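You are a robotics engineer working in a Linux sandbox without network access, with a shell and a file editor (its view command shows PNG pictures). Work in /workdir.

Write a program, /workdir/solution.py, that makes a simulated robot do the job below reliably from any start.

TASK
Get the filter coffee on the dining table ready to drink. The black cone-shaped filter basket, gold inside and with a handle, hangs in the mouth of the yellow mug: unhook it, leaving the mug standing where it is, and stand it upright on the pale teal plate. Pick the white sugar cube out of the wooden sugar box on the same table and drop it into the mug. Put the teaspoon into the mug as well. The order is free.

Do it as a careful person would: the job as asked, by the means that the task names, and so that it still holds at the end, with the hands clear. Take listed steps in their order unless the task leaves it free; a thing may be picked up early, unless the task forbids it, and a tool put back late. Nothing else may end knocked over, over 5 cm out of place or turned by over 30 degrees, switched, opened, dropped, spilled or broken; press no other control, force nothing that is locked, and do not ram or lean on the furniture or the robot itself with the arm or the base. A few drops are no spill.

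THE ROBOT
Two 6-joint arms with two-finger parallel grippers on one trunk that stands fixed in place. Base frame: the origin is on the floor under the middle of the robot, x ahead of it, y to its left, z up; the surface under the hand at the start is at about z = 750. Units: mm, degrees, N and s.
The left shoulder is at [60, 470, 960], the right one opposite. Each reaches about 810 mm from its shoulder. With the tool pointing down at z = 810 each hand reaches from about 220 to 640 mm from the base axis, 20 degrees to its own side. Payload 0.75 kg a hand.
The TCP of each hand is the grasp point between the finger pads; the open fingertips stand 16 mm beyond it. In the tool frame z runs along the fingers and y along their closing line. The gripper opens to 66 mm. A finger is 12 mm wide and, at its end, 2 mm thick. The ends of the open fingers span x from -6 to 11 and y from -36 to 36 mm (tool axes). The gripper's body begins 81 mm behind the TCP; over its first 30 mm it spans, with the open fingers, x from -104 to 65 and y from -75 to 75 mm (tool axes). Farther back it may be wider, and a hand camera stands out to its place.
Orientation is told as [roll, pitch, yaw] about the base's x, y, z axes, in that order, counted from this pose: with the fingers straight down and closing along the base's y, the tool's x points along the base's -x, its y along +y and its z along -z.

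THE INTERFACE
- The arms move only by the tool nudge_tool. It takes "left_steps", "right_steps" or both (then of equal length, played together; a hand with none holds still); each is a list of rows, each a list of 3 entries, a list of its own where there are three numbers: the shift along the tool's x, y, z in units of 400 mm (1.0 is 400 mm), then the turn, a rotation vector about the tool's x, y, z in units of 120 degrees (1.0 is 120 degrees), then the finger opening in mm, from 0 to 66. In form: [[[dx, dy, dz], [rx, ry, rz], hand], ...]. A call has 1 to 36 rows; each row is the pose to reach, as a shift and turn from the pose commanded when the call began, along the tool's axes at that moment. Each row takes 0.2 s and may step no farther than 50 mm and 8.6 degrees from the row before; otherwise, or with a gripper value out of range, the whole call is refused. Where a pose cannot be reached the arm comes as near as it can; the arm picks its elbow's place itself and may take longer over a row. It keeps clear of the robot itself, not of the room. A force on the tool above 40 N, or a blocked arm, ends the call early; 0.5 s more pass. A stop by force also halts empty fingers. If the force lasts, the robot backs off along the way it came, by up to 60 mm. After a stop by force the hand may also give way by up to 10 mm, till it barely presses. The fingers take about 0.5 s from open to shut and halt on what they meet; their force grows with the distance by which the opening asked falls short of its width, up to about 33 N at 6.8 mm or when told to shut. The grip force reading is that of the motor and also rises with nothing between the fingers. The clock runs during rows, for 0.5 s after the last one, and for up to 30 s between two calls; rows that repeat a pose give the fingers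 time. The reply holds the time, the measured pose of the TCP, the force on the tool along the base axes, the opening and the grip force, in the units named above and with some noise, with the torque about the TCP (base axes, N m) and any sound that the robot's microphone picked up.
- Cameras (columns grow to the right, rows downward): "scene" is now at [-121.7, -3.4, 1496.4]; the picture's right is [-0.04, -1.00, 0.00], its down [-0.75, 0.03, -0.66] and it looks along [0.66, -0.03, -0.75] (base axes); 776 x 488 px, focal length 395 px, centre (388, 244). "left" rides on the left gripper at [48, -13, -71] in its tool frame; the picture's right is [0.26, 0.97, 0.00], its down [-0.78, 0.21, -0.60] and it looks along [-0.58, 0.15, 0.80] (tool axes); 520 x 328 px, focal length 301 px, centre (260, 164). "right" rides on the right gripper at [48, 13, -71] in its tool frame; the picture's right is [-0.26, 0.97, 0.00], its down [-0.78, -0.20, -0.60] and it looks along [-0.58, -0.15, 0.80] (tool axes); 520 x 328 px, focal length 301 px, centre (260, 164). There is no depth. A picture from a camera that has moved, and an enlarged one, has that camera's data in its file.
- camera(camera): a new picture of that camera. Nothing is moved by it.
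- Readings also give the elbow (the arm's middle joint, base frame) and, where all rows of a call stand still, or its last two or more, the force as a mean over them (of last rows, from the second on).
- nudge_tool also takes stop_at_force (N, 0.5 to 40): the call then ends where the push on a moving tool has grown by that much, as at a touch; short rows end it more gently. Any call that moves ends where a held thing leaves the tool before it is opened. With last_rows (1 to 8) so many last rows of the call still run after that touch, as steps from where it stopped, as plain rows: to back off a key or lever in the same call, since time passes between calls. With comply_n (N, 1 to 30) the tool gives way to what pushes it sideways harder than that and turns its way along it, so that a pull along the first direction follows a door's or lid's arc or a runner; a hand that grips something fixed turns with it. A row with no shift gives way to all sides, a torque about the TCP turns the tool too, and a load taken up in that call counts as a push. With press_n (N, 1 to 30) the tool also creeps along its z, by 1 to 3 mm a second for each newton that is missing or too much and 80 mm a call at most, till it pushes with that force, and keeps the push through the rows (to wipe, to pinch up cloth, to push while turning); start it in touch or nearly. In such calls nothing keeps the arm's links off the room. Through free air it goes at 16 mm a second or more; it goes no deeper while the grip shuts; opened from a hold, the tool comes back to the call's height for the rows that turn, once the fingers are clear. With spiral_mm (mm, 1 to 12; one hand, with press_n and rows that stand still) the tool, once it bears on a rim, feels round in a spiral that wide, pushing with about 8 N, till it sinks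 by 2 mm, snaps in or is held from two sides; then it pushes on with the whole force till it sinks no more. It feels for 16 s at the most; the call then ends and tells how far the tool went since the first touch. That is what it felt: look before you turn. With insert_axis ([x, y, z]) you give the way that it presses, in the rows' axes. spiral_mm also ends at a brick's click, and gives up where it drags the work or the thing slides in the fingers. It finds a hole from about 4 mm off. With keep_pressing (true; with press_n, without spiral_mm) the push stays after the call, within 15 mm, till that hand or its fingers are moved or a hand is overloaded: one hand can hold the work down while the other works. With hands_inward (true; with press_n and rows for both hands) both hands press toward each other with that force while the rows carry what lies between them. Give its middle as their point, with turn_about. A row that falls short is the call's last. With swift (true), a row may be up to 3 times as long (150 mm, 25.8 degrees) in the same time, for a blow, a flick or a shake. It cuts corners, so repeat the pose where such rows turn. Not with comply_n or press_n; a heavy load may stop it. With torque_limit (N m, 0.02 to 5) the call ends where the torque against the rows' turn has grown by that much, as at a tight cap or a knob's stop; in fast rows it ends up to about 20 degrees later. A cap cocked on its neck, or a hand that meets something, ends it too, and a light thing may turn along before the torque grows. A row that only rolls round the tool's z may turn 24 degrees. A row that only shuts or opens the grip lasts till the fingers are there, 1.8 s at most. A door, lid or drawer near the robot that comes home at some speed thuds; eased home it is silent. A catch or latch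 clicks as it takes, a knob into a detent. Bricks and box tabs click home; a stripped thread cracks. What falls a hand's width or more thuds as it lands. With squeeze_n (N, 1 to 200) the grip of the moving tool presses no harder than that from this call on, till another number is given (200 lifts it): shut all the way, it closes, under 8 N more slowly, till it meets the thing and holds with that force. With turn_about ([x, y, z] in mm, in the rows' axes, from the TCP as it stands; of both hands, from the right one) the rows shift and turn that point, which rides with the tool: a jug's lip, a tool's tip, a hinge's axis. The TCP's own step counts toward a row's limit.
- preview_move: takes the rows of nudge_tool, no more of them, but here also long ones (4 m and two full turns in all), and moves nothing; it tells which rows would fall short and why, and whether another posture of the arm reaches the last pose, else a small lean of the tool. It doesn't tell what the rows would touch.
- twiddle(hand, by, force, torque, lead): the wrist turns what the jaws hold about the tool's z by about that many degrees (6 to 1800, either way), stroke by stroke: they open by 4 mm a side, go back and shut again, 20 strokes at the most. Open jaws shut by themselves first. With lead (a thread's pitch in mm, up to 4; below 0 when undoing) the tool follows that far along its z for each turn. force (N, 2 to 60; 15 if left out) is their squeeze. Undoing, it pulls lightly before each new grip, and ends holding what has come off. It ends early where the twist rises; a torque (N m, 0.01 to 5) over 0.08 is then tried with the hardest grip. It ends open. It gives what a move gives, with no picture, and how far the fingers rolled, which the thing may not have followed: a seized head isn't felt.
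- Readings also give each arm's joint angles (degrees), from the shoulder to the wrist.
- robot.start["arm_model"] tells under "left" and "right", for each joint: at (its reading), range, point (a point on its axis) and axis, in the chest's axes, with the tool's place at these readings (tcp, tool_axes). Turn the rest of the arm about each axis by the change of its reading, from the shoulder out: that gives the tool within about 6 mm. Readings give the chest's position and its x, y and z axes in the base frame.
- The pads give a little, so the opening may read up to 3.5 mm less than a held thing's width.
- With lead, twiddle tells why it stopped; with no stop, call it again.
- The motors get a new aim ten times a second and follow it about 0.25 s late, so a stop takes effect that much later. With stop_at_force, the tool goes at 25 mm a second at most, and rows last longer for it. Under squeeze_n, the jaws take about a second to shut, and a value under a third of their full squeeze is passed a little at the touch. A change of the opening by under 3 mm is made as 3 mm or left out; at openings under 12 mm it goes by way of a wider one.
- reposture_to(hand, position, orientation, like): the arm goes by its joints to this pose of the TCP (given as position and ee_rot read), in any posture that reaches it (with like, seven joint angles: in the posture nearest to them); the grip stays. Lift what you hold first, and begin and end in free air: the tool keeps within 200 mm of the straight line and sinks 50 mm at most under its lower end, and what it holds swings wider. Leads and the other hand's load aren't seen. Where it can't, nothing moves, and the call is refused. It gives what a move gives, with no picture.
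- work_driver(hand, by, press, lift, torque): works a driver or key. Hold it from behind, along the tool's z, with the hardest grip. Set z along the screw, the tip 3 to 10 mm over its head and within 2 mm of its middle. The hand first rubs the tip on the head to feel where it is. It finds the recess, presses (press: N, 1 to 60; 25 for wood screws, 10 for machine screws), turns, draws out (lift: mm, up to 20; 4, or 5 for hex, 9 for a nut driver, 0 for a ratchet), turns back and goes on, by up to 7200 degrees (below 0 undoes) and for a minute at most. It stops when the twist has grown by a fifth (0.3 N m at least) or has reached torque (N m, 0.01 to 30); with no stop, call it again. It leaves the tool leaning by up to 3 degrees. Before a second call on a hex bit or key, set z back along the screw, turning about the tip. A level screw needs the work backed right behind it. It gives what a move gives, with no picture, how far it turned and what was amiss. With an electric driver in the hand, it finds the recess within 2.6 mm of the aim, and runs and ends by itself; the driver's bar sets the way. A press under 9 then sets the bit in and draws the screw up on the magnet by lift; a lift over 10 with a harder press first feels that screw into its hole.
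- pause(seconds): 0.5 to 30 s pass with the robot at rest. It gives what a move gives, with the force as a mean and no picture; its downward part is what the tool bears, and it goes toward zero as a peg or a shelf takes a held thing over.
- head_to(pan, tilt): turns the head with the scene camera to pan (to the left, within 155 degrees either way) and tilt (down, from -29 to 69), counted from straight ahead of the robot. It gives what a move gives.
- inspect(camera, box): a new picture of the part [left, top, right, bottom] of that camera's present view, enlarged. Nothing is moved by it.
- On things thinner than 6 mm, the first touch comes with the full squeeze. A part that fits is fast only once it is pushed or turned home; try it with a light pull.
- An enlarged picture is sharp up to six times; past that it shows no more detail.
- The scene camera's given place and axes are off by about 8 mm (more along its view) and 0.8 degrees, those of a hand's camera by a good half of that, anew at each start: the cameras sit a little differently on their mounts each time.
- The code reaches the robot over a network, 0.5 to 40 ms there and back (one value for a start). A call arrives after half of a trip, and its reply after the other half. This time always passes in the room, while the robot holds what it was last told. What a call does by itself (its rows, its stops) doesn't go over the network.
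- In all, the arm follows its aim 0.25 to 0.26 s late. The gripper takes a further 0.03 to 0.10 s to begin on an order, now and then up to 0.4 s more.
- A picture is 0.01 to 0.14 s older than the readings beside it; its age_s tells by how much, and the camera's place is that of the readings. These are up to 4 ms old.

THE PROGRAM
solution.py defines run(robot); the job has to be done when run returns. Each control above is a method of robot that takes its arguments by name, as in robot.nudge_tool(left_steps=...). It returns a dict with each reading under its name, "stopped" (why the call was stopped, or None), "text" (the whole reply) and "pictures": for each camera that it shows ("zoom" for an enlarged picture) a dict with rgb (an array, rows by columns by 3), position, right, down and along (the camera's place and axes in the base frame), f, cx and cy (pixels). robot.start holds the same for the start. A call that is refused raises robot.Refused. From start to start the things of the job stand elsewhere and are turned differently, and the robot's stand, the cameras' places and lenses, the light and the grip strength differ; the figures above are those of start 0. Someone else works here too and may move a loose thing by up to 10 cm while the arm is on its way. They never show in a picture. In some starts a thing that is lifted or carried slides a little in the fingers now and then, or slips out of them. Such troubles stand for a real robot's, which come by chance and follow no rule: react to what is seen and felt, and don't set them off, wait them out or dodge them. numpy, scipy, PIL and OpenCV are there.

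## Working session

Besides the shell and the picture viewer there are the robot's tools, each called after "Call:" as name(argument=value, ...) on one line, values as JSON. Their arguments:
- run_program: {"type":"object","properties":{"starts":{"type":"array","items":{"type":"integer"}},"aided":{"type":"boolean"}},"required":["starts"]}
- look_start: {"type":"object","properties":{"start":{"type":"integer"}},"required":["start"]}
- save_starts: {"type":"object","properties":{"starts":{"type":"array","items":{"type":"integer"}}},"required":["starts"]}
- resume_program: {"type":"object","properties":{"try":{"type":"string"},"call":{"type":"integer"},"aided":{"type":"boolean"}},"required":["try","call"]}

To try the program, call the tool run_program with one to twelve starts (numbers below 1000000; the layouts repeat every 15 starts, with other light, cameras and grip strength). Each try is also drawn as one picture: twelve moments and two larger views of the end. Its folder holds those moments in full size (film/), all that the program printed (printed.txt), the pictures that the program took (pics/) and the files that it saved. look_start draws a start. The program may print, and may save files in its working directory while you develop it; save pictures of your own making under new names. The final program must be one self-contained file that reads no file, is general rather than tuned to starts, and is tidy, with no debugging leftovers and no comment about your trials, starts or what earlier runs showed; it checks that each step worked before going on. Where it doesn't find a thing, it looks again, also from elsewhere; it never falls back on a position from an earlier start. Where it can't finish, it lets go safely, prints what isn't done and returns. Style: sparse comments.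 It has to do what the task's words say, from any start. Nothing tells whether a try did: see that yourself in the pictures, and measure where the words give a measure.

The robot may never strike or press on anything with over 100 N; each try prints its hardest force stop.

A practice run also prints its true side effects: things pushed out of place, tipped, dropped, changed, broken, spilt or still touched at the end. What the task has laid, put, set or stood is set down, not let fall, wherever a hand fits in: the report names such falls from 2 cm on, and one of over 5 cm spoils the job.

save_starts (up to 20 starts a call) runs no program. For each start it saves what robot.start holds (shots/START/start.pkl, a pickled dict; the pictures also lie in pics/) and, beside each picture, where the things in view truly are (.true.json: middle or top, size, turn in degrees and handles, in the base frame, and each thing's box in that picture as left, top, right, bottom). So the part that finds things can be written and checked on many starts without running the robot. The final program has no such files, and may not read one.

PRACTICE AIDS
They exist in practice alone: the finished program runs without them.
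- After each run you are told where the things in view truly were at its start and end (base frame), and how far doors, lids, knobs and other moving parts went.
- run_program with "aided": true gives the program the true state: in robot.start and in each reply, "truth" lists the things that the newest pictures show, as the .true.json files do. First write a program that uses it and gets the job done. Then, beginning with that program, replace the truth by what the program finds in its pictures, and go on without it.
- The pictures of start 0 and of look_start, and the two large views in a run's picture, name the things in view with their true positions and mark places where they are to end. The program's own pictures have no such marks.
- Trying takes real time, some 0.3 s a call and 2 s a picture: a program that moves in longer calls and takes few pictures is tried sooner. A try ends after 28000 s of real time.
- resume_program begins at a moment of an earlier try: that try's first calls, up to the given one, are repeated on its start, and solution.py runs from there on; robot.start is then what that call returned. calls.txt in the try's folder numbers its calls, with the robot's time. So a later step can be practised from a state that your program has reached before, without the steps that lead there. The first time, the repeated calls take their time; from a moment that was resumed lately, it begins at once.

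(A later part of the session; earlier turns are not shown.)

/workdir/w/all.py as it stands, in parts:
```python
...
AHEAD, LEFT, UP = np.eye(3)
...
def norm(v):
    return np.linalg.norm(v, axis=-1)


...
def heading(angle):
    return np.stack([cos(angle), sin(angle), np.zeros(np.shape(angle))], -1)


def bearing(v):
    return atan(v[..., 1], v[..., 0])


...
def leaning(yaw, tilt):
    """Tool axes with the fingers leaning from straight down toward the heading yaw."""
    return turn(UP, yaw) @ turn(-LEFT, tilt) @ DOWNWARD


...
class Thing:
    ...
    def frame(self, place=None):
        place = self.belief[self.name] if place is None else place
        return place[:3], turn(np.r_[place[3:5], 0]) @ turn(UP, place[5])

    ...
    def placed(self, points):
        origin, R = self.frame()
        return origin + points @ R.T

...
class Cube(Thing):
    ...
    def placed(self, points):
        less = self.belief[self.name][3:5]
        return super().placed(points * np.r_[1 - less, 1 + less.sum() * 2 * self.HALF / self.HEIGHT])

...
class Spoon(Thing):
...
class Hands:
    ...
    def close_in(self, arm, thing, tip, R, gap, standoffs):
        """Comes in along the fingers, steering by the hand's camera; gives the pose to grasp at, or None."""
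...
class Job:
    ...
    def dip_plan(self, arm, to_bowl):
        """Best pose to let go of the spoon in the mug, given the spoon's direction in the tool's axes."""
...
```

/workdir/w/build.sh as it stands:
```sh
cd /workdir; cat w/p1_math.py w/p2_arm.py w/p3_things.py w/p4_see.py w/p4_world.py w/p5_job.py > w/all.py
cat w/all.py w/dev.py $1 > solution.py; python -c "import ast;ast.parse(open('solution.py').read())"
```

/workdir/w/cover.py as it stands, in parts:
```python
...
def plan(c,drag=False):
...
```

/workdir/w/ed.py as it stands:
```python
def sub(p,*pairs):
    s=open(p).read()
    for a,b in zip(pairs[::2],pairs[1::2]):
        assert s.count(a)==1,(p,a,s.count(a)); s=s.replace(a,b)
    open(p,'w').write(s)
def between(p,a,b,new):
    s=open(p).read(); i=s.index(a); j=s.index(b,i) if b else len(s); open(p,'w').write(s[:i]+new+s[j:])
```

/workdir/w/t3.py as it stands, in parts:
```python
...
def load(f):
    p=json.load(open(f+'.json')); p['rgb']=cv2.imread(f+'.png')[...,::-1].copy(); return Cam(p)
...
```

Call:
run_program(starts=[0,1,3,6,10,11,12,14], aided=true)

```text
start 0: the program ran to its end; ended at 167 s after 127 calls; force stops 0; side effects: none; picture: runs/017_start0/film.png
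truly, at the start (base frame, mm): filter basket middle [474.0, -30.0, 882.0], turned 0.0 degrees; teal plate middle [328.0, 269.0, 758.0], turned -30.0 degrees; sugar cube middle [540.0, 140.0, 762.0], turned 0.0 degrees; yellow mug middle [475.0, -30.0, 796.0], turned 0.0 degrees; teaspoon middle [390.0, -180.0, 753.0], turned 90.0 degrees; wooden sugar box middle [555.0, 140.0, 777.0], turned 0.0 degrees
truly, at the end (base frame, mm): filter basket middle [335.0, 288.0, 796.0], turned 69.0 degrees; teal plate middle [328.0, 269.0, 758.0], turned -30.0 degrees; sugar cube middle [469.0, -15.0, 762.0], turned -22.0 degrees; yellow mug middle [475.0, -30.0, 796.0], turned 0.0 degrees; teaspoon middle [460.0, -23.0, 808.0], turned -76.0 degrees
  #89 !! None ['heard: thud']
! hack spoon 7 34 [ 417.9 -167.2  909.6]
! mouth [np.int64(0), np.int64(0), np.int64(0)]
! mouth [np.int64(1532), np.int64(776), np.int64(508)]
Done.
cpu 27

start 1: the program ran to its end; ended at 183 s after 139 calls; force stops 0; side effects: none; picture: runs/017_start1/film.png
truly, at the start (base frame, mm): filter basket middle [524.0, -30.0, 882.0], turned 0.0 degrees; teal plate middle [399.0, 262.0, 758.0], turned 176.0 degrees; sugar cube middle [590.0, 140.0, 762.0], turned 0.0 degrees; yellow mug middle [525.0, -30.0, 796.0], turned 0.0 degrees; teaspoon middle [440.0, -180.0, 753.0], turned 90.0 degrees; wooden sugar box middle [605.0, 140.0, 777.0], turned 0.0 degrees
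truly, at the end (base frame, mm): filter basket middle [410.0, 275.0, 796.0], turned 61.0 degrees; teal plate middle [399.0, 262.0, 758.0], turned 176.0 degrees; yellow mug middle [525.0, -30.0, 796.0], turned 0.0 degrees; teaspoon middle [514.0, -23.0, 809.0], turned -92.0 degrees
! hack spoon 10 23 [ 512.6 -135.   971.8]
! mouth [np.int64(144), np.int64(30), np.int64(8)]
! mouth [np.int64(1859), np.int64(1151), np.int64(552)]
Done.
cpu 26

start 3: the program ran to its end; ended at 196 s after 150 calls; force stops 0; side effects: none; picture: runs/017_start3/film.png
truly, at the start (base frame, mm): filter basket middle [524.0, 20.0, 882.0], turned 0.0 degrees; teal plate middle [340.0, 212.0, 758.0], turned 174.0 degrees; sugar cube middle [590.0, 190.0, 762.0], turned 0.0 degrees; yellow mug middle [525.0, 20.0, 796.0], turned 0.0 degrees; teaspoon middle [440.0, -130.0, 753.0], turned 90.0 degrees; wooden sugar box middle [605.0, 190.0, 777.0], turned 0.0 degrees
truly, at the end (base frame, mm): filter basket middle [350.0, 202.0, 796.0], turned -32.0 degrees; teal plate middle [340.0, 212.0, 758.0], turned 174.0 degrees; yellow mug middle [525.0, 20.0, 796.0], turned 0.0 degrees; teaspoon middle [511.0, 27.0, 809.0], turned -99.0 degrees
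  #109 !! None ['heard: thud']
! hack spoon 13 36 [465.5 -87.6 945.6]
! mouth [np.int64(0), np.int64(0), np.int64(0)]
! mouth [np.int64(1180), np.int64(769), np.int64(581)]
Done.
cpu 28

start 6: the program ran to its end; ended at 174 s after 129 calls; force stops 0; side effects: none; picture: runs/017_start6/film.png
truly, at the start (base frame, mm): filter basket middle [474.0, -80.0, 882.0], turned 0.0 degrees; teal plate middle [313.0, 134.0, 758.0], turned -30.0 degrees; sugar cube middle [540.0, 90.0, 762.0], turned 0.0 degrees; yellow mug middle [475.0, -80.0, 796.0], turned 0.0 degrees; teaspoon middle [390.0, -230.0, 753.0], turned 90.0 degrees; wooden sugar box middle [555.0, 90.0, 777.0], turned 0.0 degrees
truly, at the end (base frame, mm): filter basket middle [324.0, 155.0, 796.0], turned 62.0 degrees; teal plate middle [313.0, 134.0, 758.0], turned -30.0 degrees; sugar cube middle [470.0, -66.0, 762.0], turned -24.0 degrees; yellow mug middle [475.0, -80.0, 796.0], turned 0.0 degrees; teaspoon middle [460.0, -73.0, 808.0], turned -75.0 degrees
  #89 !! None ['heard: thud']
! hack spoon 14 35 [ 434.2 -168.5  944.6]
! mouth [np.int64(21), np.int64(0), np.int64(0)]
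! mouth [np.int64(1537), np.int64(807), np.int64(444)]
Done.
cpu 26

start 10: the program ran to its end; ended at 136 s after 109 calls; force stops 0; side effects: none; picture: runs/017_start10/film.png
truly, at the start (base frame, mm): filter basket middle [574.0, -30.0, 882.0], turned 0.0 degrees; teal plate middle [418.0, 157.0, 758.0], turned -87.0 degrees; sugar cube middle [640.0, 140.0, 762.0], turned 0.0 degrees; yellow mug middle [575.0, -30.0, 796.0], turned 0.0 degrees; teaspoon middle [490.0, -180.0, 753.0], turned 90.0 degrees
truly, at the end (base frame, mm): filter basket middle [426.0, 138.0, 796.0], turned -56.0 degrees; teal plate middle [418.0, 157.0, 758.0], turned -87.0 degrees; sugar cube middle [575.0, -38.0, 762.0], turned -67.0 degrees; yellow mug middle [575.0, -30.0, 796.0], turned 0.0 degrees; teaspoon middle [497.0, -121.0, 753.0], turned -177.0 degrees
! hack spoon 12 35 [ 513.3 -137.9  933.6]
! mouth [np.int64(0), np.int64(0), np.int64(0)]
Not done: teaspoon into the mug
cpu 28

start 11: the program ran to its end; ended at 229 s after 154 calls; force stops 0; side effects: none; picture: runs/017_start11/film.png
truly, at the start (base frame, mm): filter basket middle [574.0, 20.0, 882.0], turned 0.0 degrees; teal plate middle [426.0, 305.0, 758.0], turned -89.0 degrees; sugar cube middle [640.0, 190.0, 762.0], turned 0.0 degrees; yellow mug middle [575.0, 20.0, 796.0], turned 0.0 degrees; teaspoon middle [490.0, -130.0, 753.0], turned 90.0 degrees
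truly, at the end (base frame, mm): filter basket middle [432.0, 320.0, 796.0], turned 60.0 degrees; teal plate middle [426.0, 305.0, 758.0], turned -89.0 degrees; yellow mug middle [575.0, 20.0, 796.0], turned 0.0 degrees; teaspoon middle [555.0, 16.0, 808.0], turned 37.0 degrees
! hack spoon 15 34 [554.3 -82.8 961. ]
! mouth [np.int64(0), np.int64(0), np.int64(0)]
! mouth [np.int64(1603), np.int64(927), np.int64(286)]
Done.
cpu 40

start 12: the program ran to its end; ended at 206 s after 161 calls; force stops 0; side effects: none; picture: runs/017_start12/film.png
truly, at the start (base frame, mm): filter basket middle [524.0, -30.0, 882.0], turned 0.0 degrees; teal plate middle [348.0, 175.0, 758.0], turned 68.0 degrees; sugar cube middle [590.0, 140.0, 762.0], turned 0.0 degrees; yellow mug middle [525.0, -30.0, 796.0], turned 0.0 degrees; teaspoon middle [440.0, -180.0, 753.0], turned 90.0 degrees
truly, at the end (base frame, mm): filter basket middle [358.0, 156.0, 796.0], turned -46.0 degrees; teal plate middle [348.0, 175.0, 758.0], turned 68.0 degrees; yellow mug middle [525.0, -30.0, 796.0], turned 0.0 degrees; teaspoon middle [518.0, -31.0, 809.0], turned -167.0 degrees
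! hack spoon 11 33 [ 495.9 -139.5  945.5]
! mouth [np.int64(0), np.int64(0), np.int64(0)]
  #118 !! stopped in row 7 (right hand): the held thing left the tool; the commanded pose is now the measured one []
! mouth [np.int64(0), np.int64(0), np.int64(0)]
! mouth [np.int64(2780), np.int64(2175), np.int64(1545)]
Done.
cpu 33

start 14: the program ran to its end; ended at 141 s after 119 calls; force stops 0; side effects: none; picture: runs/017_start14/film.png
truly, at the start (base frame, mm): filter basket middle [524.0, 20.0, 882.0], turned 0.0 degrees; teal plate middle [341.0, 232.0, 758.0], turned -94.0 degrees; sugar cube middle [590.0, 190.0, 762.0], turned 0.0 degrees; yellow mug middle [525.0, 20.0, 796.0], turned 0.0 degrees; teaspoon middle [440.0, -130.0, 753.0], turned 90.0 degrees; wooden sugar box middle [605.0, 190.0, 777.0], turned 0.0 degrees
truly, at the end (base frame, mm): filter basket middle [353.0, 239.0, 796.0], turned 33.0 degrees; teal plate middle [341.0, 232.0, 758.0], turned -94.0 degrees; sugar cube middle [517.0, 30.0, 762.0], turned 46.0 degrees; yellow mug middle [525.0, 20.0, 796.0], turned 0.0 degrees; teaspoon middle [470.0, -63.0, 753.0], turned 178.0 degrees
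  #100 !! None ['heard: thud']
! hack spoon 18 35 [480.4 -62.8 959. ]
! mouth [np.int64(0), np.int64(0), np.int64(0)]
Not done: teaspoon into the mug
cpu 26
```

```bash
cd /workdir && for s in 10 14; do echo == $s; sed -n '/! hack spoon/,$p' runs/017_start$s/trace.txt | grep -v "inspect\|^  #" | cut -c1-150 | head -12; done; for s in 0 1 3 6 11 12; do sed -n '/! hack spoon/,$p' runs/017_start$s/trace.txt | grep "\* teaspoon\|spoon ok\|spoon NO" | head -2 | cut -c1-120; done; grep -h "\* teaspoon" runs/017_start{0,1,3,6,11,12}/trace.txt | grep "75[0-9].0\] yaw" | cut -c1-100 | head -20
```

```text
== 10
! hack spoon 12 35 [ 513.3 -137.9  933.6]
     SEE 95 scene mug ok sc 0.46 seen 1.00 bo 0.78 sur -0 [561.7 -30.7 750.1   0.   -0.3   2.8] [ 6.2  4.  -0.2  0.2  0.1  0.3]
! mouth [np.int64(0), np.int64(0), np.int64(0)]
     SEE 98 scene spoon ok sc 0.51 seen 1.00 bo 0.86 sur 0 [ 497.7 -121.3  750.     0.     0.1  182.8] [ 5.9  4.1 -0.4  0.2  0.1  0.3]
     SEE 99 scene mug ok sc 0.46 seen 1.00 bo 0.78 sur -0 [561.8 -30.6 750.1  -0.   -0.3   2.7] [ 6.2  4.  -0.2  0.2  0.1  0.3]
     SEE 101 scene spoon ok sc 0.50 seen 1.00 bo 0.85 sur -0 [ 497.7 -121.3  750.     0.     0.1  182.7] [ 5.9  4.1 -0.4  0.2  0.1  0.3]
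     SEE 102 scene mug ok sc 0.46 seen 1.00 bo 0.78 sur -0 [561.8 -30.6 750.1  -0.   -0.4   2.8] [ 6.2  4.  -0.1  0.2  0.1  0.3]
     SEE 104 scene spoon ok sc 0.50 seen 1.00 bo 0.85 sur -0 [ 497.7 -121.4  750.     0.     0.1  182.8] [ 6.   4.1 -0.3  0.2  0.1  0.3]
     SEE 105 scene mug ok sc 0.46 seen 1.00 bo 0.82 sur 0 [561.7 -30.6 750.1  -0.   -0.4   2.6] [ 6.3  4.  -0.   0.2  0.2  0.3]
     SEE 107 scene spoon ok sc 0.50 seen 1.00 bo 0.85 sur -0 [ 497.6 -121.4  749.9    0.     0.2  182.8] [ 6.2  4.1 -0.1  0.2  0.1  0.3]
     SEE 108 scene mug ok sc 0.47 seen 1.00 bo 0.83 sur 0 [561.7 -30.5 750.1  -0.   -0.5   3.2] [6.5 4.  0.  0.2 0.2 0.3]
Not done: teaspoon into the mug
== 14
! hack spoon 18 35 [480.4 -62.8 959. ]
     SEE 105 scene mug ok sc 0.42 seen 1.00 bo 0.79 sur 0 [512.9  20.  750.1  -0.1  -0.3  -2.6] [-4.6  0.8  0.2  0.3  0.3  0.1]
! mouth [np.int64(0), np.int64(0), np.int64(0)]
     SEE 108 scene spoon ok sc 0.51 seen 1.00 bo 0.87 sur 0 [471.6 -64.1 750.    0.    0.  178.5] [-4.7  0.9  0.1  0.3  0.2  0.1]
     SEE 109 scene mug ok sc 0.41 seen 1.00 bo 0.83 sur 0 [512.9  20.  750.1  -0.1  -0.3  -2.6] [-4.4  0.8  0.3  0.3  0.3  0.1]
     SEE 111 scene spoon ok sc 0.49 seen 1.00 bo 0.84 sur 0 [471.5 -64.1 750.    0.    0.1 178.5] [-4.6  0.9  0.3  0.3  0.3  0.1]
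     SEE 112 scene mug ok sc 0.41 seen 1.00 bo 0.82 sur 0 [512.9  20.  750.1  -0.1  -0.4  -2.4] [-4.2  0.8  0.5  0.3  0.3  0.1]
     SEE 114 scene spoon ok sc 0.50 seen 1.00 bo 0.87 sur -0 [471.5 -64.1 750.    0.    0.1 178.5] [-4.4  0.9  0.5  0.3  0.3  0.1]
     SEE 115 scene mug ok sc 0.44 seen 1.00 bo 0.81 sur 0 [512.9  20.1 750.1  -0.1  -0.4  -2.3] [-4.1  0.8  0.6  0.3  0.3  0.1]
     SEE 117 scene spoon ok sc 0.50 seen 1.00 bo 0.87 sur -0 [471.5 -64.1 749.9   0.    0.1 178.5] [-4.2  0.9  0.6  0.3  0.3  0.1]
     SEE 118 scene mug ok sc 0.44 seen 1.00 bo 0.82 sur 0 [512.8  20.  750.2  -0.1  -0.5  -2.3] [-3.9  0.9  0.8  0.3  0.3  0.1]
Not done: teaspoon into the mug
     SEE 97 scene spoon ok sc 0.53 seen 1.00 bo 0.96 sur 0 [ 417.4 -142.4  750.    -0.    -0.   147.1] [-5.7  3.5 15.2 -
     SEE 101 right spoon ok sc 0.27 seen 0.43 bo 1.00 sur 0 [ 417.2 -142.4  750.    -0.    -0.   147. ] [ 1.4  0.2  0.8 
     SEE 103 scene spoon ok sc 0.50 seen 1.00 bo 0.83 sur 0 [ 496.9 -145.5  750.    -0.     0.    54.6] [-10.    3.8   4
     SEE 107 right spoon ok sc 0.21 seen 0.37 bo 1.00 sur 0 [ 496.8 -145.3  750.    -0.     0.    54.6] [ 1.1 -0.9  1.9 
     SEE 117 scene spoon ok sc 0.54 seen 1.00 bo 0.96 sur 0 [408.2 -97.1 750.   -0.   -0.   55.8] [ 5.6 -5.9  0.7 -0.4  
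     SEE 121 right spoon ok sc 0.60 seen 1.00 bo 0.95 sur 0 [408.2 -96.9 750.   -0.1   0.   55.7] [-1.1  0.2 -1.1  1.2 -
     SEE 97 scene spoon ok sc 0.51 seen 1.00 bo 0.91 sur 0 [ 385.9 -174.3  750.     0.    -0.    91.8] [-2.1 -3.5  6.7 -
     SEE 101 right spoon ok sc 0.29 seen 0.50 bo 1.00 sur 1 [ 385.8 -174.4  750.    -0.    -0.    91.5] [ 2.8  3.4  1.8 
     SEE 105 scene spoon NO sc 0.39 seen 0.94 bo 0.52 sur 0 [531.  -79.2 750.   -0.    0.   76.4] [ 4.5  1.3  4.5  0.3 -
     SEE 106 scene spoon NO sc 0.17 seen 1.00 bo 0.47 sur 0 [ 801.2 -412.5  750.    -0.     0.   -52.7] [ 4.5  1.3  4.5 
     SEE 101 scene spoon ok sc 0.52 seen 1.00 bo 0.97 sur 0 [ 472.1 -125.   750.    -0.     0.    99.5] [-11.6   3.6   1
     SEE 105 right spoon ok sc 0.30 seen 0.51 bo 1.00 sur 1 [ 471.9 -124.8  750.    -0.1   -0.    99.3] [ 0.7 -1.6  0.1 
      * teaspoon [417.0, -142.0, 753.0] yaw 147.0 tilt 0 [750.0, 757.0]
      * teaspoon [495.0, -146.0, 753.0] yaw 55.0 tilt 0 [750.0, 757.0]
      * teaspoon [408.0, -97.0, 753.0] yaw 55.0 tilt 0 [750.0, 757.0]
      * teaspoon [409.0, -97.0, 754.0] yaw 58.0 tilt 0 [750.0, 757.0]
      * teaspoon [384.0, -175.0, 753.0] yaw 91.0 tilt 0 [750.0, 757.0]
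      * teaspoon [538.0, -165.0, 753.0] yaw 89.0 tilt 0 [750.0, 757.0]
      * teaspoon [543.0, -169.0, 753.0] yaw 89.0 tilt 0 [750.0, 757.0]
      * teaspoon [534.0, -81.0, 752.0] yaw 74.0 tilt 177 [746.0, 759.0]
      * teaspoon [471.0, -125.0, 753.0] yaw 99.0 tilt 0 [750.0, 757.0]
      * teaspoon [472.0, -130.0, 753.0] yaw 101.0 tilt 0 [750.0, 757.0]
```

```bash
cd /workdir && cat > w/cov2.py <<'E'
import sys,pickle,time; sys.path.insert(0,'w')
exec(open('w/all.py').read())
import builtins
def print(*a): pass
np.set_printoptions(precision=2,suppress=True,linewidth=200)
class Rb: start=pickle.load(open('shots/0/start.pkl','rb'))
def world(rng):
    j=Job(Rb); w=j.world; m=np.array([rng.choice([463,513,563]),rng.choice([-80,-30,20]),750.])
    pl=np.array([m[0]-150,m[1]+rng.uniform(190,300),750])
    for t,p in((w.mug,m),(w.box,m+[92,170,0]),(w.plate,pl),(w.basket,pl+UP*6)): w.belief[t.name]=[*p,0,0,0]; t.known=True
    return j,w,m
if __name__=='__main__':
  rng=np.random.default_rng(0); t0=time.time()
  for mode in('moved','fell'):
    out=[]
    while len(out)<int(sys.argv[1]):
        j,w,m=world(rng)
        if mode=='moved': p=m+[-73,-150,0]+heading(rng.uniform(0,360))*rng.uniform(40,100); yaw=90+rng.uniform(-20,20)
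        else: p=m+[rng.uniform(-110,30),rng.uniform(-170,-50),0]; yaw=rng.uniform(0,360)
        w.belief['spoon']=[*p,0,0,yaw]; w.spoon.known=True
        if (norm((w.spoon.placed(np.r_[Spoon.BODY,np.linspace([-65,0,0],[65,0,0],12)])-m)[:,:2])<40).any(): continue
        out.append((*(p-m)[:2],yaw,j.spoon_pinch()[0]))
    out=np.array(out); builtins.print(mode,'ok',(out[:,3]<1).mean(),'pick only',((out[:,3]>=1)&(out[:,3]<2.5)).mean(),time.time()-t0); builtins.print(out[out[:,3]>=1][:14].round(1).tolist())
E
python - <<'E'
import sys; sys.path.insert(0,'w')
from ed import *
between('w/p5_job.py','    def move_spoon','        home = hands.close_in(arm, spoon','''    def spoon_pinch(self):
        origin, axes = self.world.spoon.frame()
        tip, plans = origin - axes[:, 0] * (self.SPOON_HOLD - Spoon.LENGTH / 2) + UP * 2, [(9,)]
        for arm, (flip, tilt) in itertools.product(self.arms, [(180, -28), (180, -16), (180, 0), (0, 36), (0, 20)]):
            R = leaning(bearing(axes[:, 0]) + flip, tilt)
            risk = max(self.hands.risk(arm, tip + shift, R, self.SPOON_GAP) for shift in (0, UP * 60, -90 * R[:, 2]))
            if risk < 1:
                plans.append((max(risk, min(2, self.dip_plan(arm, axes[:, 0] @ R)[0])) + len(plans) / 20, arm, tip, R))
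        return min(plans, key=lambda plan: plan[0])

    def move_spoon(self):
''')
E
sh w/build.sh; python w/cov2.py 100
```

```text
moved ok 0.99 pick only 0.0 19.242321968078613
[[18.4, -141.5, 109.2, 9.0]]
fell ok 0.76 pick only 0.0 28.404788732528687
[[-7.7, -101.8, 324.0, 9.0], [-72.1, -89.2, 204.5, 9.0], [15.4, -114.8, 271.8, 9.0], [-90.9, -90.4, 270.0, 9.0], [-60.2, -60.2, 270.6, 9.0], [2.9, -115.9, 315.7, 9.0], [-79.2, -100.8, 286.3, 9.0], [10.5, -63.2, 183.6, 9.0], [-49.0, -52.1, 154.3, 9.0], [-9.4, -122.2, 179.6, 9.0], [-60.2, -81.7, 213.3, 9.0], [-82.9, -87.5, 273.2, 9.0], [11.7, -117.4, 317.9, 9.0], [-4.6, -110.5, 303.8, 9.0]]
```

```bash
cd /workdir; ls; ls w; cat w/build.sh; wc -l w/p*.py; cat w/p5_job.py
```

```text
pics
runs
shots
solution.py
start0
w
a.png
all.py
b.png
base.py
build.sh
cov2.py
cover.py
dev.py
e1.py
e2.py
e3.py
ed.py
errs.pkl
fake.py
fing.py
fing2.py
fing3.py
fitbox.py
hack_cube.py
hack_slip.py
hd.py
hd2.py
hd3.py
lag.py
logs.py
m0.png
m1.png
m2.png
m3.png
mont.py
old
p1_math.py
p2_arm.py
p3_things.py
p4_see.py
p4_stub.py
p4_world.py
p5_job.py
poses.pkl
replay.py
replay2.py
rows.pkl
shape.py
stat.py
t1.py
t10.py
t11.py
t12.py
t13.py
t14.py
t15.py
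t16.py
t17.py
t18.py
t1b.py
t2.py
t3.py
t4.py
t5.py
t6.py
t7.py
t8.py
t9.py
vis.py
cd /workdir; cat w/p1_math.py w/p2_arm.py w/p3_things.py w/p4_see.py w/p4_world.py w/p5_job.py > w/all.py
cat w/all.py w/dev.py $1 > solution.py; python -c "import ast;ast.parse(open('solution.py').read())"
  138 w/p1_math.py
  143 w/p2_arm.py
  187 w/p3_things.py
  170 w/p4_see.py
   38 w/p4_stub.py
  161 w/p4_world.py
  424 w/p5_job.py
 1261 total
def hand_shape(gap):
    """Points on the fingers, the camera and the gripper's body, from the middle of the fingertips."""
    depth = np.arange(0, 90, 7)
    thickness = np.minimum(2.3 + 0.42 * depth, 27)
    across, back = combinations((-4.5, 0, 5), (0, 6, 12))
    finger = np.r_[np.c_[across * (1 + back / 16), 0.1 * back, -back],
                   np.c_[np.interp(depth, (0, 52, 60, 70, 77), (5, 16, 24, 24, 16)), thickness, -depth],
                   np.c_[np.interp(depth, (0, 66, 77), (-4.5, -30, -24)), thickness, -depth]]
    body = np.r_[combinations((-24, 16), range(-75, 76, 15), (-90,)).T, combinations((38, 58), (-22, 0, 22), (-88,)).T,
                 combinations((-115, -70), (-25, 25), (-110, -145)).T]
    sides = np.repeat([0.5, -0.5, 0], [len(finger), len(finger), len(body)])
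    return np.r_[finger, finger * [1, -1, 1], body] + np.multiply.outer(gap, np.outer(sides, LEFT))


class Hands:
    """Moves the arms among the things without touching them."""

    def __init__(self, world):
        self.world, self.arms = world, world.arms
        self.loads = {arm: np.zeros((0, 3)) for arm in self.arms}

    def room(self, arm, tips, R, gap=None, ignore=()):
        """Least distance from the table and the things: of the hand with that gap, or of the hand as it is."""
        shape = hand_shape(arm.gap if gap is None else gap)
        if gap is None and arm.holding:
            shape = np.r_[shape, self.loads[arm]]
        points = tips[..., None, :] + shape @ R.swapaxes(-1, -2)
        over_table = points[..., 2] - TABLE + np.maximum(0, 30 - norm(shape * [1, 0, 1]))
        return np.minimum(over_table, self.world.clearance(points, ignore)).min(-1)

    def risk(self, arm, tips, R, gap, ignore=()):
        """Near 0 for poses with room to spare, over 1 for those out of reach or in collision."""
        return np.exp(-arm.slack(arm.solve(tips, R)) / 5) + np.exp(-self.room(arm, tips, R, gap, ignore) / 5)

    def travel(self, arm, tip, R):
        """Swings the joints to a pose, on an arc high enough to clear the things."""
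        goal = arm.solve(tip, R)
        share = np.linspace(0, 1, 200)[:, None]
        for hump in range(0, 36, 5):
            path = arm.angles + share * (goal - arm.angles) + [0, hump, 0, 0, 0, 0] * np.sin(np.pi * share)
            tips, axes = arm.pose(path)
            room = self.room(arm, tips[::4], axes[::4])
            if room.min() > min(40, room[0] - 2, room[-1] - 2):
                break
        pace = np.maximum(norm(np.diff(tips, axis=0)) / (28 if arm.holding else 38),
                          norm(turn_vector(axes[1:] @ axes[:-1].swapaxes(1, 2))) / 7).cumsum()
        phase = np.linspace(0, 2 * np.pi, int(1.2 * pace[-1]) + 3)[1:]
        marks = pace[-1] * (phase - 0.35 * np.sin(phase)) / (2 * np.pi)
        return arm.follow(path[np.searchsorted(pace[:-1], marks) + 1])

    def withdraw(self, arm):
        """Lifts the hand until it is clear of everything."""
        for _ in range(5):
            tip, R = arm.pose()
            if self.room(arm, tip, R) > 35 and tip[2] > TABLE + 90:
                break
            ways = np.array([UP, unit(UP - R[:, 2]), -R[:, 2]]) * 45
            within_reach = arm.slack(arm.solve(tip + ways, np.array([R] * 3))) > -3
            arm.shift(ways[within_reach.argmax() if within_reach.any() else 2])

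    def park(self, arm):
        tip = np.array([330, 400 * arm.sign, 1080.0])
        for _ in range(2):
            self.withdraw(arm)
            if norm(arm.pose()[0] - tip) > 40:
                self.travel(arm, tip, leaning(0, 0))
        arm.realign()

    def outlook(self, arm, spot, toward):
        """Cost and pose from which a hand's camera sees a spot, as nearly as it can from that direction."""
        seat = self.world.cameras[arm].seat
        ray = unit([14, 0, 12] - seat)

        def pose(values):
            yaw, tilt, roll, distance = values.T
            R = leaning(bearing(spot - arm.shoulder) + yaw, tilt) @ turn(UP, roll)
            return spot - R @ seat - distance[..., None] * (R @ ray), R

        def cost(values):
            tips, R = pose(values)
            return (np.exp(-arm.slack(arm.solve(tips, R)) / 8) + np.exp(3 - self.room(arm, tips, R, 66) / 15)
                    + (acos(R @ ray @ -unit(toward)) / 45)**2 + (values[:, 2] / 500)**2 + ((values[:, 3] - 290) / 200)**2)

        values, least = best_of(cost, (-70, -25, -180, 220), (70, 75, 180, 350), 1000)
        return least, *pose(values)

    def overlook(self, arm, spot, toward):
        cost, tip, R = self.outlook(arm, spot, toward)
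        print("overlook", arm.side, cost, tip, arm.solve(tip, R))  # DEV
        arm.opening = 66.0
        return cost < 1.5 and self.travel(arm, tip, R)

    def orient(self, arm):
        """Lets an arm find its errors by looking at things that the scene camera has found."""
        for thing in self.world.things[:4]:
            if thing.known:
                toward = UP + 0.6 * unit((arm.shoulder - thing.origin) * [1, 1, 0])
                if self.overlook(arm, thing.origin + UP * 20, toward) and self.world.survey(arm):
                    break
        self.park(arm)

    def peer(self, thing, spot, toward=UP):
        """Looks for a thing near a spot with the nearer hand's camera."""
        world, arm = self.world, min(self.arms, key=lambda arm: norm(arm.shoulder - spot))
        found = False
        if self.overlook(arm, spot, toward):
            world.survey(arm)
            found = world.see(world.hand_zoom(arm, spot[None], World.TILE), thing, [spot], World.TILE)
        self.park(arm)
        return found

    def seek(self, thing):
        """Looks for a thing with the scene camera and then from the hands, first round where it was."""
        world = self.world
        if thing is world.cube:
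            if world.find(world.box):
                floor = world.box.origin + UP * Box.FLOOR
                if world.check(thing, floor) or self.peer(thing, floor) or self.peer(thing, floor, UP + 0.3 * AHEAD):
                    return True
            world.find(world.spoon)  # so that its bowl is not taken for the cube
        last = np.r_[thing.origin[:2], TABLE]
        spots = [last, *(last + ring(100, 0)[::8]), *sorted(World.TILES, key=lambda spot: norm(spot - last))]
        return world.find(thing) or any(self.peer(thing, spot) for spot in spots)

    def close_in(self, arm, thing, tip, R, gap, standoffs):
        """Comes in along the fingers, steering by the hand's camera; gives the pose to grasp at, or None."""
        origin, axes = thing.frame()
        planned, offset, grasp = (tip, R), (tip - origin) @ axes, axes.T @ R
        arm.opening = float(gap)
        if not self.travel(arm, tip + R @ [0.2, 0, -1] * standoffs[0], R):
            return None
        for standoff in standoffs[1:]:
            if not self.world.confirm(arm, thing):
                return None
            origin, axes = thing.frame()
            tip, R = origin + axes @ offset, axes @ grasp
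            if norm(tip - planned[0]) > 12 or norm(turn_vector(R @ planned[1].T)) > 12:
                return None
            if not arm.steer(tip - standoff * R[:, 2], R, within=1.2 + standoff / 12):
                return None
        return tip, R

    def take(self, arm, thing, bulk, widths, lift):
        """Shuts the fingers and lifts, if what they meet is as wide as the thing; tells whether it is held."""
        if not widths[0] < arm.grip(0) < widths[1]:
            arm.grip(widths[1] + 12)
            return False
        tip, R = arm.pose()
        self.loads[arm] = (thing.placed(bulk[::3]) - tip) @ R
        thing.known = False
        return arm.shift(lift, step=9) and arm.holding

    def put_back(self, arm, tip, R):
        self.withdraw(arm)
        self.travel(arm, tip - 80 * R[:, 2], R)
        arm.steer(tip + UP * 8, R, within=3, step=10)
        arm.touch_down(tip, R, depth=12)

    def let_go(self, arm, gap, away=None):
        if arm.opening == 0:
            arm.grip(gap)
        if arm.pose()[0][2] < TABLE + 230:
            arm.shift(-65 * arm.pose()[1][:, 2] if away is None else away)
        self.park(arm)

    def abandon(self):
        """Sets down whatever is held where it is."""
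        for arm in self.arms:
            with contextlib.suppress(arm.robot.Refused):
                tip, R = arm.pose()
                if arm.holding:
                    arm.touch_down(np.r_[tip[:2], TABLE], R, depth=0, step=6)
                self.let_go(arm, 40)


class Job:
    BASKET_GAP, SPOON_GAP = 44, 30
    SPOON_HOLD = 104  # from the end of the bowl to the fingers
    TRIES = 5

    def __init__(self, robot):
        self.world = World(robot)
        self.hands, self.arms = Hands(self.world), self.world.arms
        self.undone = ["basket onto the plate", "sugar cube into the mug", "teaspoon into the mug"]

    @staticmethod
    def rim_pinches():
        """Ways to pinch the basket's wall, in its own frame: fingertips, tool axes and the fingers' slant."""
        tilt, side, azimuth = combinations(range(15, 56, 5), (-1, 1), range(0, 360, 10))
        outward, along = heading(azimuth), heading(azimuth + 90 * side)
        down = -UP * cos(Basket.SLOPE) - outward * sin(Basket.SLOPE)
        z = down * cos(tilt)[:, None] + along * sin(tilt)[:, None]
        x = down * sin(tilt)[:, None] - along * cos(tilt)[:, None]
        tips = outward * Basket.RIM + UP * Basket.HEIGHT + down * 10 + z * (11 / cos(tilt))[:, None]
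        return tips, np.stack([x, np.cross(z, x), z], -1), tilt * side

    def pinch_risks(self, arm, origin, axes):
        tips, R, _ = self.rim_pinches()
        tips, R = origin + tips @ axes.T, axes @ R
        return tips, R, np.max([self.hands.risk(arm, tips + shift, R, self.BASKET_GAP, [self.world.basket])
                                for shift in (0, UP * 40, -85 * R[..., 2])], 0)

    def carry_basket(self, arm, slant):
        """Carries the pinched basket to just above the plate; gives the pose to set it down at, or None."""
        hands, (tip, R) = self.hands, arm.pose()
        tips, axes, risks = self.pinch_risks(arm, self.world.plate.origin + UP * Plate.WELL, np.eye(3))
        costs = risks + norm(arm.solve(tips, axes) - arm.angles) / 400 + 10 * (self.rim_pinches()[2] != slant)
        goals = [(tips[i], axes[i]) for i in np.argsort(costs)[:12] if costs[i] < 1.5]
        for (goal, upright), level in itertools.product(goals, (0.3, 0.45, 0.6, 1)):
            hover = goal + UP * 28
            way, turns = line((tip, R), (np.r_[hover[:2], tip[2]], upright), 20)
            way[:, 2] = np.interp(np.linspace(0, 1, len(way)), (level, level + 0.35), (tip[2], hover[2]))
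            if arm.slack(arm.solve(way, turns)).min() > 0 and hands.room(arm, way, turns).min() > 12:
                return arm.glide(*zip(way, turns), (hover, upright), step=28) and (goal, upright)
        for goal, upright in goals[:1]:  # no low, straight way, as when it lies on its side
            hands.withdraw(arm)
            return hands.travel(arm, goal + UP * 70, upright) and arm.shift(-40 * UP) and (goal, upright)
        return None

    def stand_basket(self, arm, slant):
        plate = self.world.plate
        for _ in range(self.TRIES):
            aimed_at = plate.origin
            goal = arm.holding and self.carry_basket(arm, slant)
            if not goal:
                return False
            if not self.world.check(plate) or norm(plate.origin - aimed_at) < 12:
                arm.steer(goal[0] + UP * 10, goal[1], within=4, step=8)
                return arm.touch_down(*goal, depth=20)
        return False

    def move_basket(self):
        basket, (on_rim, _, slants), plans = self.world.basket, self.rim_pinches(), []
        if not basket.handle.any():
            self.hands.peer(basket, basket.placed(UP * 40), basket.frame()[1][:, 2])
        at_handle = unit(on_rim * [1, 1, 0]) @ basket.handle > cos(35)
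        for arm in self.arms:
            tips, axes, risks = self.pinch_risks(arm, *basket.frame())
            at_plate = self.pinch_risks(arm, self.world.plate.origin + UP * Plate.WELL, np.eye(3))[2]
            risks = np.maximum(risks + at_handle, [at_plate[slants == slant].min() for slant in slants])
            i = np.argmin(risks + abs(slants) / 150)
            plans.append((risks[i], arm, tips[i], axes[i], slants[i]))
        risk, arm, tip, R, slant = min(plans, key=lambda plan: plan[0])
        print("basket plan", basket.handle, arm.side, risk, slant, tip, arm.solve(tip, R))  # DEV
        if risk > 1:
            return False
        home = self.hands.close_in(arm, basket, tip, R, self.BASKET_GAP, (85, 45, 0, 0))
        stood = (home and self.hands.take(arm, basket, Basket.BULK, (1.2, 9), UP * 35)
                 and self.stand_basket(arm, slant))
        if arm.holding and not stood:
            self.hands.put_back(arm, *home)
        self.hands.let_go(arm, self.BASKET_GAP)
        basket.handle = Basket.handle
        return stood

    def place_basket(self):
        basket, plate, stood = self.world.basket, self.world.plate, False
        for attempt in range(self.TRIES + 1):
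            if not (self.hands.seek(basket) and self.hands.seek(plate)):
                return False
            off_middle = norm(basket.origin - plate.origin - UP * Plate.WELL)
            if stood and off_middle < 22 and basket.frame()[1][2, 2] > cos(6):
                return True
            if attempt < self.TRIES and self.hands.seek(self.world.mug):
                stood = self.move_basket()
        return False

    def into_mug(self, arm, plan):
        """Brings the load into the mouth of the mug, following the mug if it has moved."""
        world, hands, mug = self.world, self.hands, self.world.mug
        for _ in range(self.TRIES):
            hands.withdraw(arm)
            aimed_at = mug.origin
            risk, tip, R, above = plan()
            print("mug plan", arm.side, risk, tip, arm.solve(tip, R))  # DEV
            if risk > 1 or not (arm.holding and hands.travel(arm, above, R) and arm.holding):
                return False
            if not world.check(mug):
                hands.park(arm)
                if not world.find(mug) or norm(mug.origin - aimed_at) < 10 and not hands.travel(arm, above, R):
                    return False
            shift = mug.origin - aimed_at
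            if norm(shift) < 10:
                return (arm.steer(above + shift, R, within=5) and arm.holding
                        and arm.steer(tip + shift, R, within=4, step=10) and arm.holding)
        return False

    def drop_plan(self, arm):
        mug, risk = self.world.mug, self.hands.risk
        yaw, tilt = combinations(bearing(mug.origin - arm.shoulder) + np.arange(-40, 41, 10), range(10, 61, 5))
        R, tip = leaning(yaw, tilt), mug.origin + UP * (Mug.HEIGHT + 3)
        tips = np.tile(tip, (len(R), 1))
        risks = np.maximum(risk(arm, tips, R, 30, [mug]), risk(arm, tips + UP * 45, R, 30))
        i = np.argmin(risks + tilt / 300)
        return risks[i], tip, R[i], tip + UP * 45

    def cube_pinch(self, arm):
        """Cost, pose and gap of the pinch on the cube that best keeps off the walls round it."""
        world, (origin, axes) = self.world, self.world.cube.frame()
        top = origin + UP * Cube.HEIGHT

        def pinch(values):
            yaw, tilt, lean, gap, along, across, height = values.T
            R = turn(heading(yaw), lean) @ leaning(yaw, tilt)
            return origin + (turn(UP, yaw) @ values[..., 4:, None])[..., 0], R, gap

        def cost(values):
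            yaw, tilt, lean, _, along, across, height = values.T
            tips, R, gap = pinch(values)
            points = tips[:, None] + hand_shape(gap) @ R.swapaxes(1, 2)
            room = np.min([world.clearance(points), world.cube.distance(points), 3 * (points - origin)[..., 2] + 2], (0, 2))
            slack = np.minimum(*(arm.slack(arm.solve(tips - back * R[..., 2], R)) for back in (0, 100)))
            eyes = tips + R @ (world.cameras[arm].seat - [0, 0, 40])
            hidden = world.clearance(top + np.linspace(0.1, 0.6, 9)[:, None, None] * (eyes - top)).min(0) < 3
            unevenness = np.c_[wrap(yaw - bearing(axes[:, 0]), 90) / 45, lean / 45, (tilt - 15) / 120, along / 10,
                               across / 20, (height + Cube.HALF * sin(abs(lean)) - 4.5) / 9]
            return np.exp(-room / 3) + np.exp(-slack / 5) + 0.2 * hidden + norm(unevenness)**2

        values, least = min((best_of(cost, (yaw - 45, -35, -25, 21, -4, -5, 3), (yaw + 45, 55, 25, 34, 4, 5, 8), 800)
                             for yaw in bearing(axes[:, 0]) + np.arange(0, 360, 90)), key=lambda best: best[1])
        print("cube plan", arm.side, least, values)  # DEV
        return least, *pinch(values)

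    def move_cube(self):
        cube, plans = self.world.cube, []
        for arm in self.arms:
            cost, tip, R, gap = self.cube_pinch(arm)
            plans.append((max(cost, self.drop_plan(arm)[0]), arm, tip, R, gap))
        cost, arm, tip, R, gap = min(plans, key=lambda plan: plan[0])
        if cost > 2:
            return False
        home = self.hands.close_in(arm, cube, tip, R, gap, (95, 55, 22, 0))
        dropped = (home and self.hands.take(arm, cube, Cube.BODY, (8, 23), -70 * R[:, 2])
                   and self.into_mug(arm, lambda: self.drop_plan(arm)))
        if arm.holding and not dropped:
            self.hands.put_back(arm, *home)
        if not cube.known:
            self.world.belief[cube.name] = [*arm.pose()[0][:2], TABLE, 0, 0, 0]
        self.hands.let_go(arm, 30 if dropped else gap)
        return dropped

    def place_cube(self):
        world = self.world
        for _ in range(self.TRIES):
            if not (self.hands.seek(world.mug) and self.hands.seek(world.cube)):
                return False
            if self.move_cube() and not world.check(world.cube, world.mug.origin):
                return True
        return False

    def dip_plan(self, arm, to_bowl):
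        """Best pose to let go of the spoon in the mug, given the spoon's direction in the tool's axes."""
        mug = self.world.mug.origin
        yaw, tilt, roll = combinations(bearing(mug - arm.shoulder) + np.arange(-60, 61, 10), range(20, 81, 4),
                                       range(-180, 180, 15))
        R = leaning(yaw, tilt) @ turn(UP, roll)
        R = R[(R @ to_bowl)[:, 2] < -sin(66)]
        way = R @ to_bowl
        steep = -way[:, 2:]
        tips = mug + UP * 55 - way * (self.SPOON_HOLD - 27 / steep)
        above = tips - way * (Mug.HEIGHT - 3) / steep
        risks = np.max([self.hands.risk(arm, at, R, self.SPOON_GAP) for at in (tips - UP * 15, above, tips + UP * 35)], 0)
        i = np.argmin(risks + abs(acos(steep[:, 0]) - 14) / 100)
        return risks[i], tips[i], R[i], above[i]

    def spoon_pinch(self):
        origin, axes = self.world.spoon.frame()
        tip, plans = origin - axes[:, 0] * (self.SPOON_HOLD - Spoon.LENGTH / 2) + UP * 2, [(9,)]
        for arm, (flip, tilt) in itertools.product(self.arms, [(180, -28), (180, -16), (180, 0), (0, 36), (0, 20)]):
            R = leaning(bearing(axes[:, 0]) + flip, tilt)
            risk = max(self.hands.risk(arm, tip + shift, R, self.SPOON_GAP) for shift in (0, UP * 60, -90 * R[:, 2]))
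            if risk < 1:
                plans.append((max(risk, min(2, self.dip_plan(arm, axes[:, 0] @ R)[0])) + len(plans) / 20, arm, tip, R))
        return min(plans, key=lambda plan: plan[0])

    def move_spoon(self):
        home = hands.close_in(arm, spoon, tip, R, self.SPOON_GAP, (90, 45, 18, 8))
        if home and arm.touch_down(*home, depth=12):
            to_bowl = spoon.frame()[1][:, 0] @ arm.pose()[1]
            dipped = (hands.take(arm, spoon, Spoon.BODY, (5, 16), UP * 70)
                      and self.into_mug(arm, lambda: self.dip_plan(arm, to_bowl)))
            if dipped:
                arm.touch_down(*arm.pose(), depth=15, step=3.5)
            elif arm.holding:
                hands.put_back(arm, *home)
        hands.let_go(arm, 36, UP * 50)

    def place_spoon(self):
        world = self.world
        for _ in range(self.TRIES):
            if not (self.hands.seek(world.spoon) and self.hands.seek(world.mug)):
                return False
            before = world.mouth()
            self.move_spoon()
            if not world.spoon.known and self.hands.seek(world.mug):
                change = abs(world.mouth() - before)
                print("! mouth", [(change > k).sum() for k in (0.08, 0.12, 0.2)])  # DEV
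                if (change > 0.12).sum() > 100:
                    return True
        return False

    def do(self):
        for arm in self.arms:
            self.hands.park(arm)
        self.world.face_table()
        for thing in self.world.things[:4]:
            self.world.find(thing)
        for arm in self.arms:
            self.hands.orient(arm)
        for step, name in zip((self.place_basket, self.place_cube, self.place_spoon), list(self.undone)):
            if step():
                self.undone.remove(name)
            elif step == self.place_basket and self.world.basket.origin[2] > TABLE + 50:
                break


def run(robot):
    job = Job(robot)
    try:
        job.do()
    except robot.Refused as refusal:
        print("Stopped by a refused call:", refusal)
        job.hands.abandon()
    print("Not done: " + ", ".join(job.undone) if job.undone else "Done.")
```

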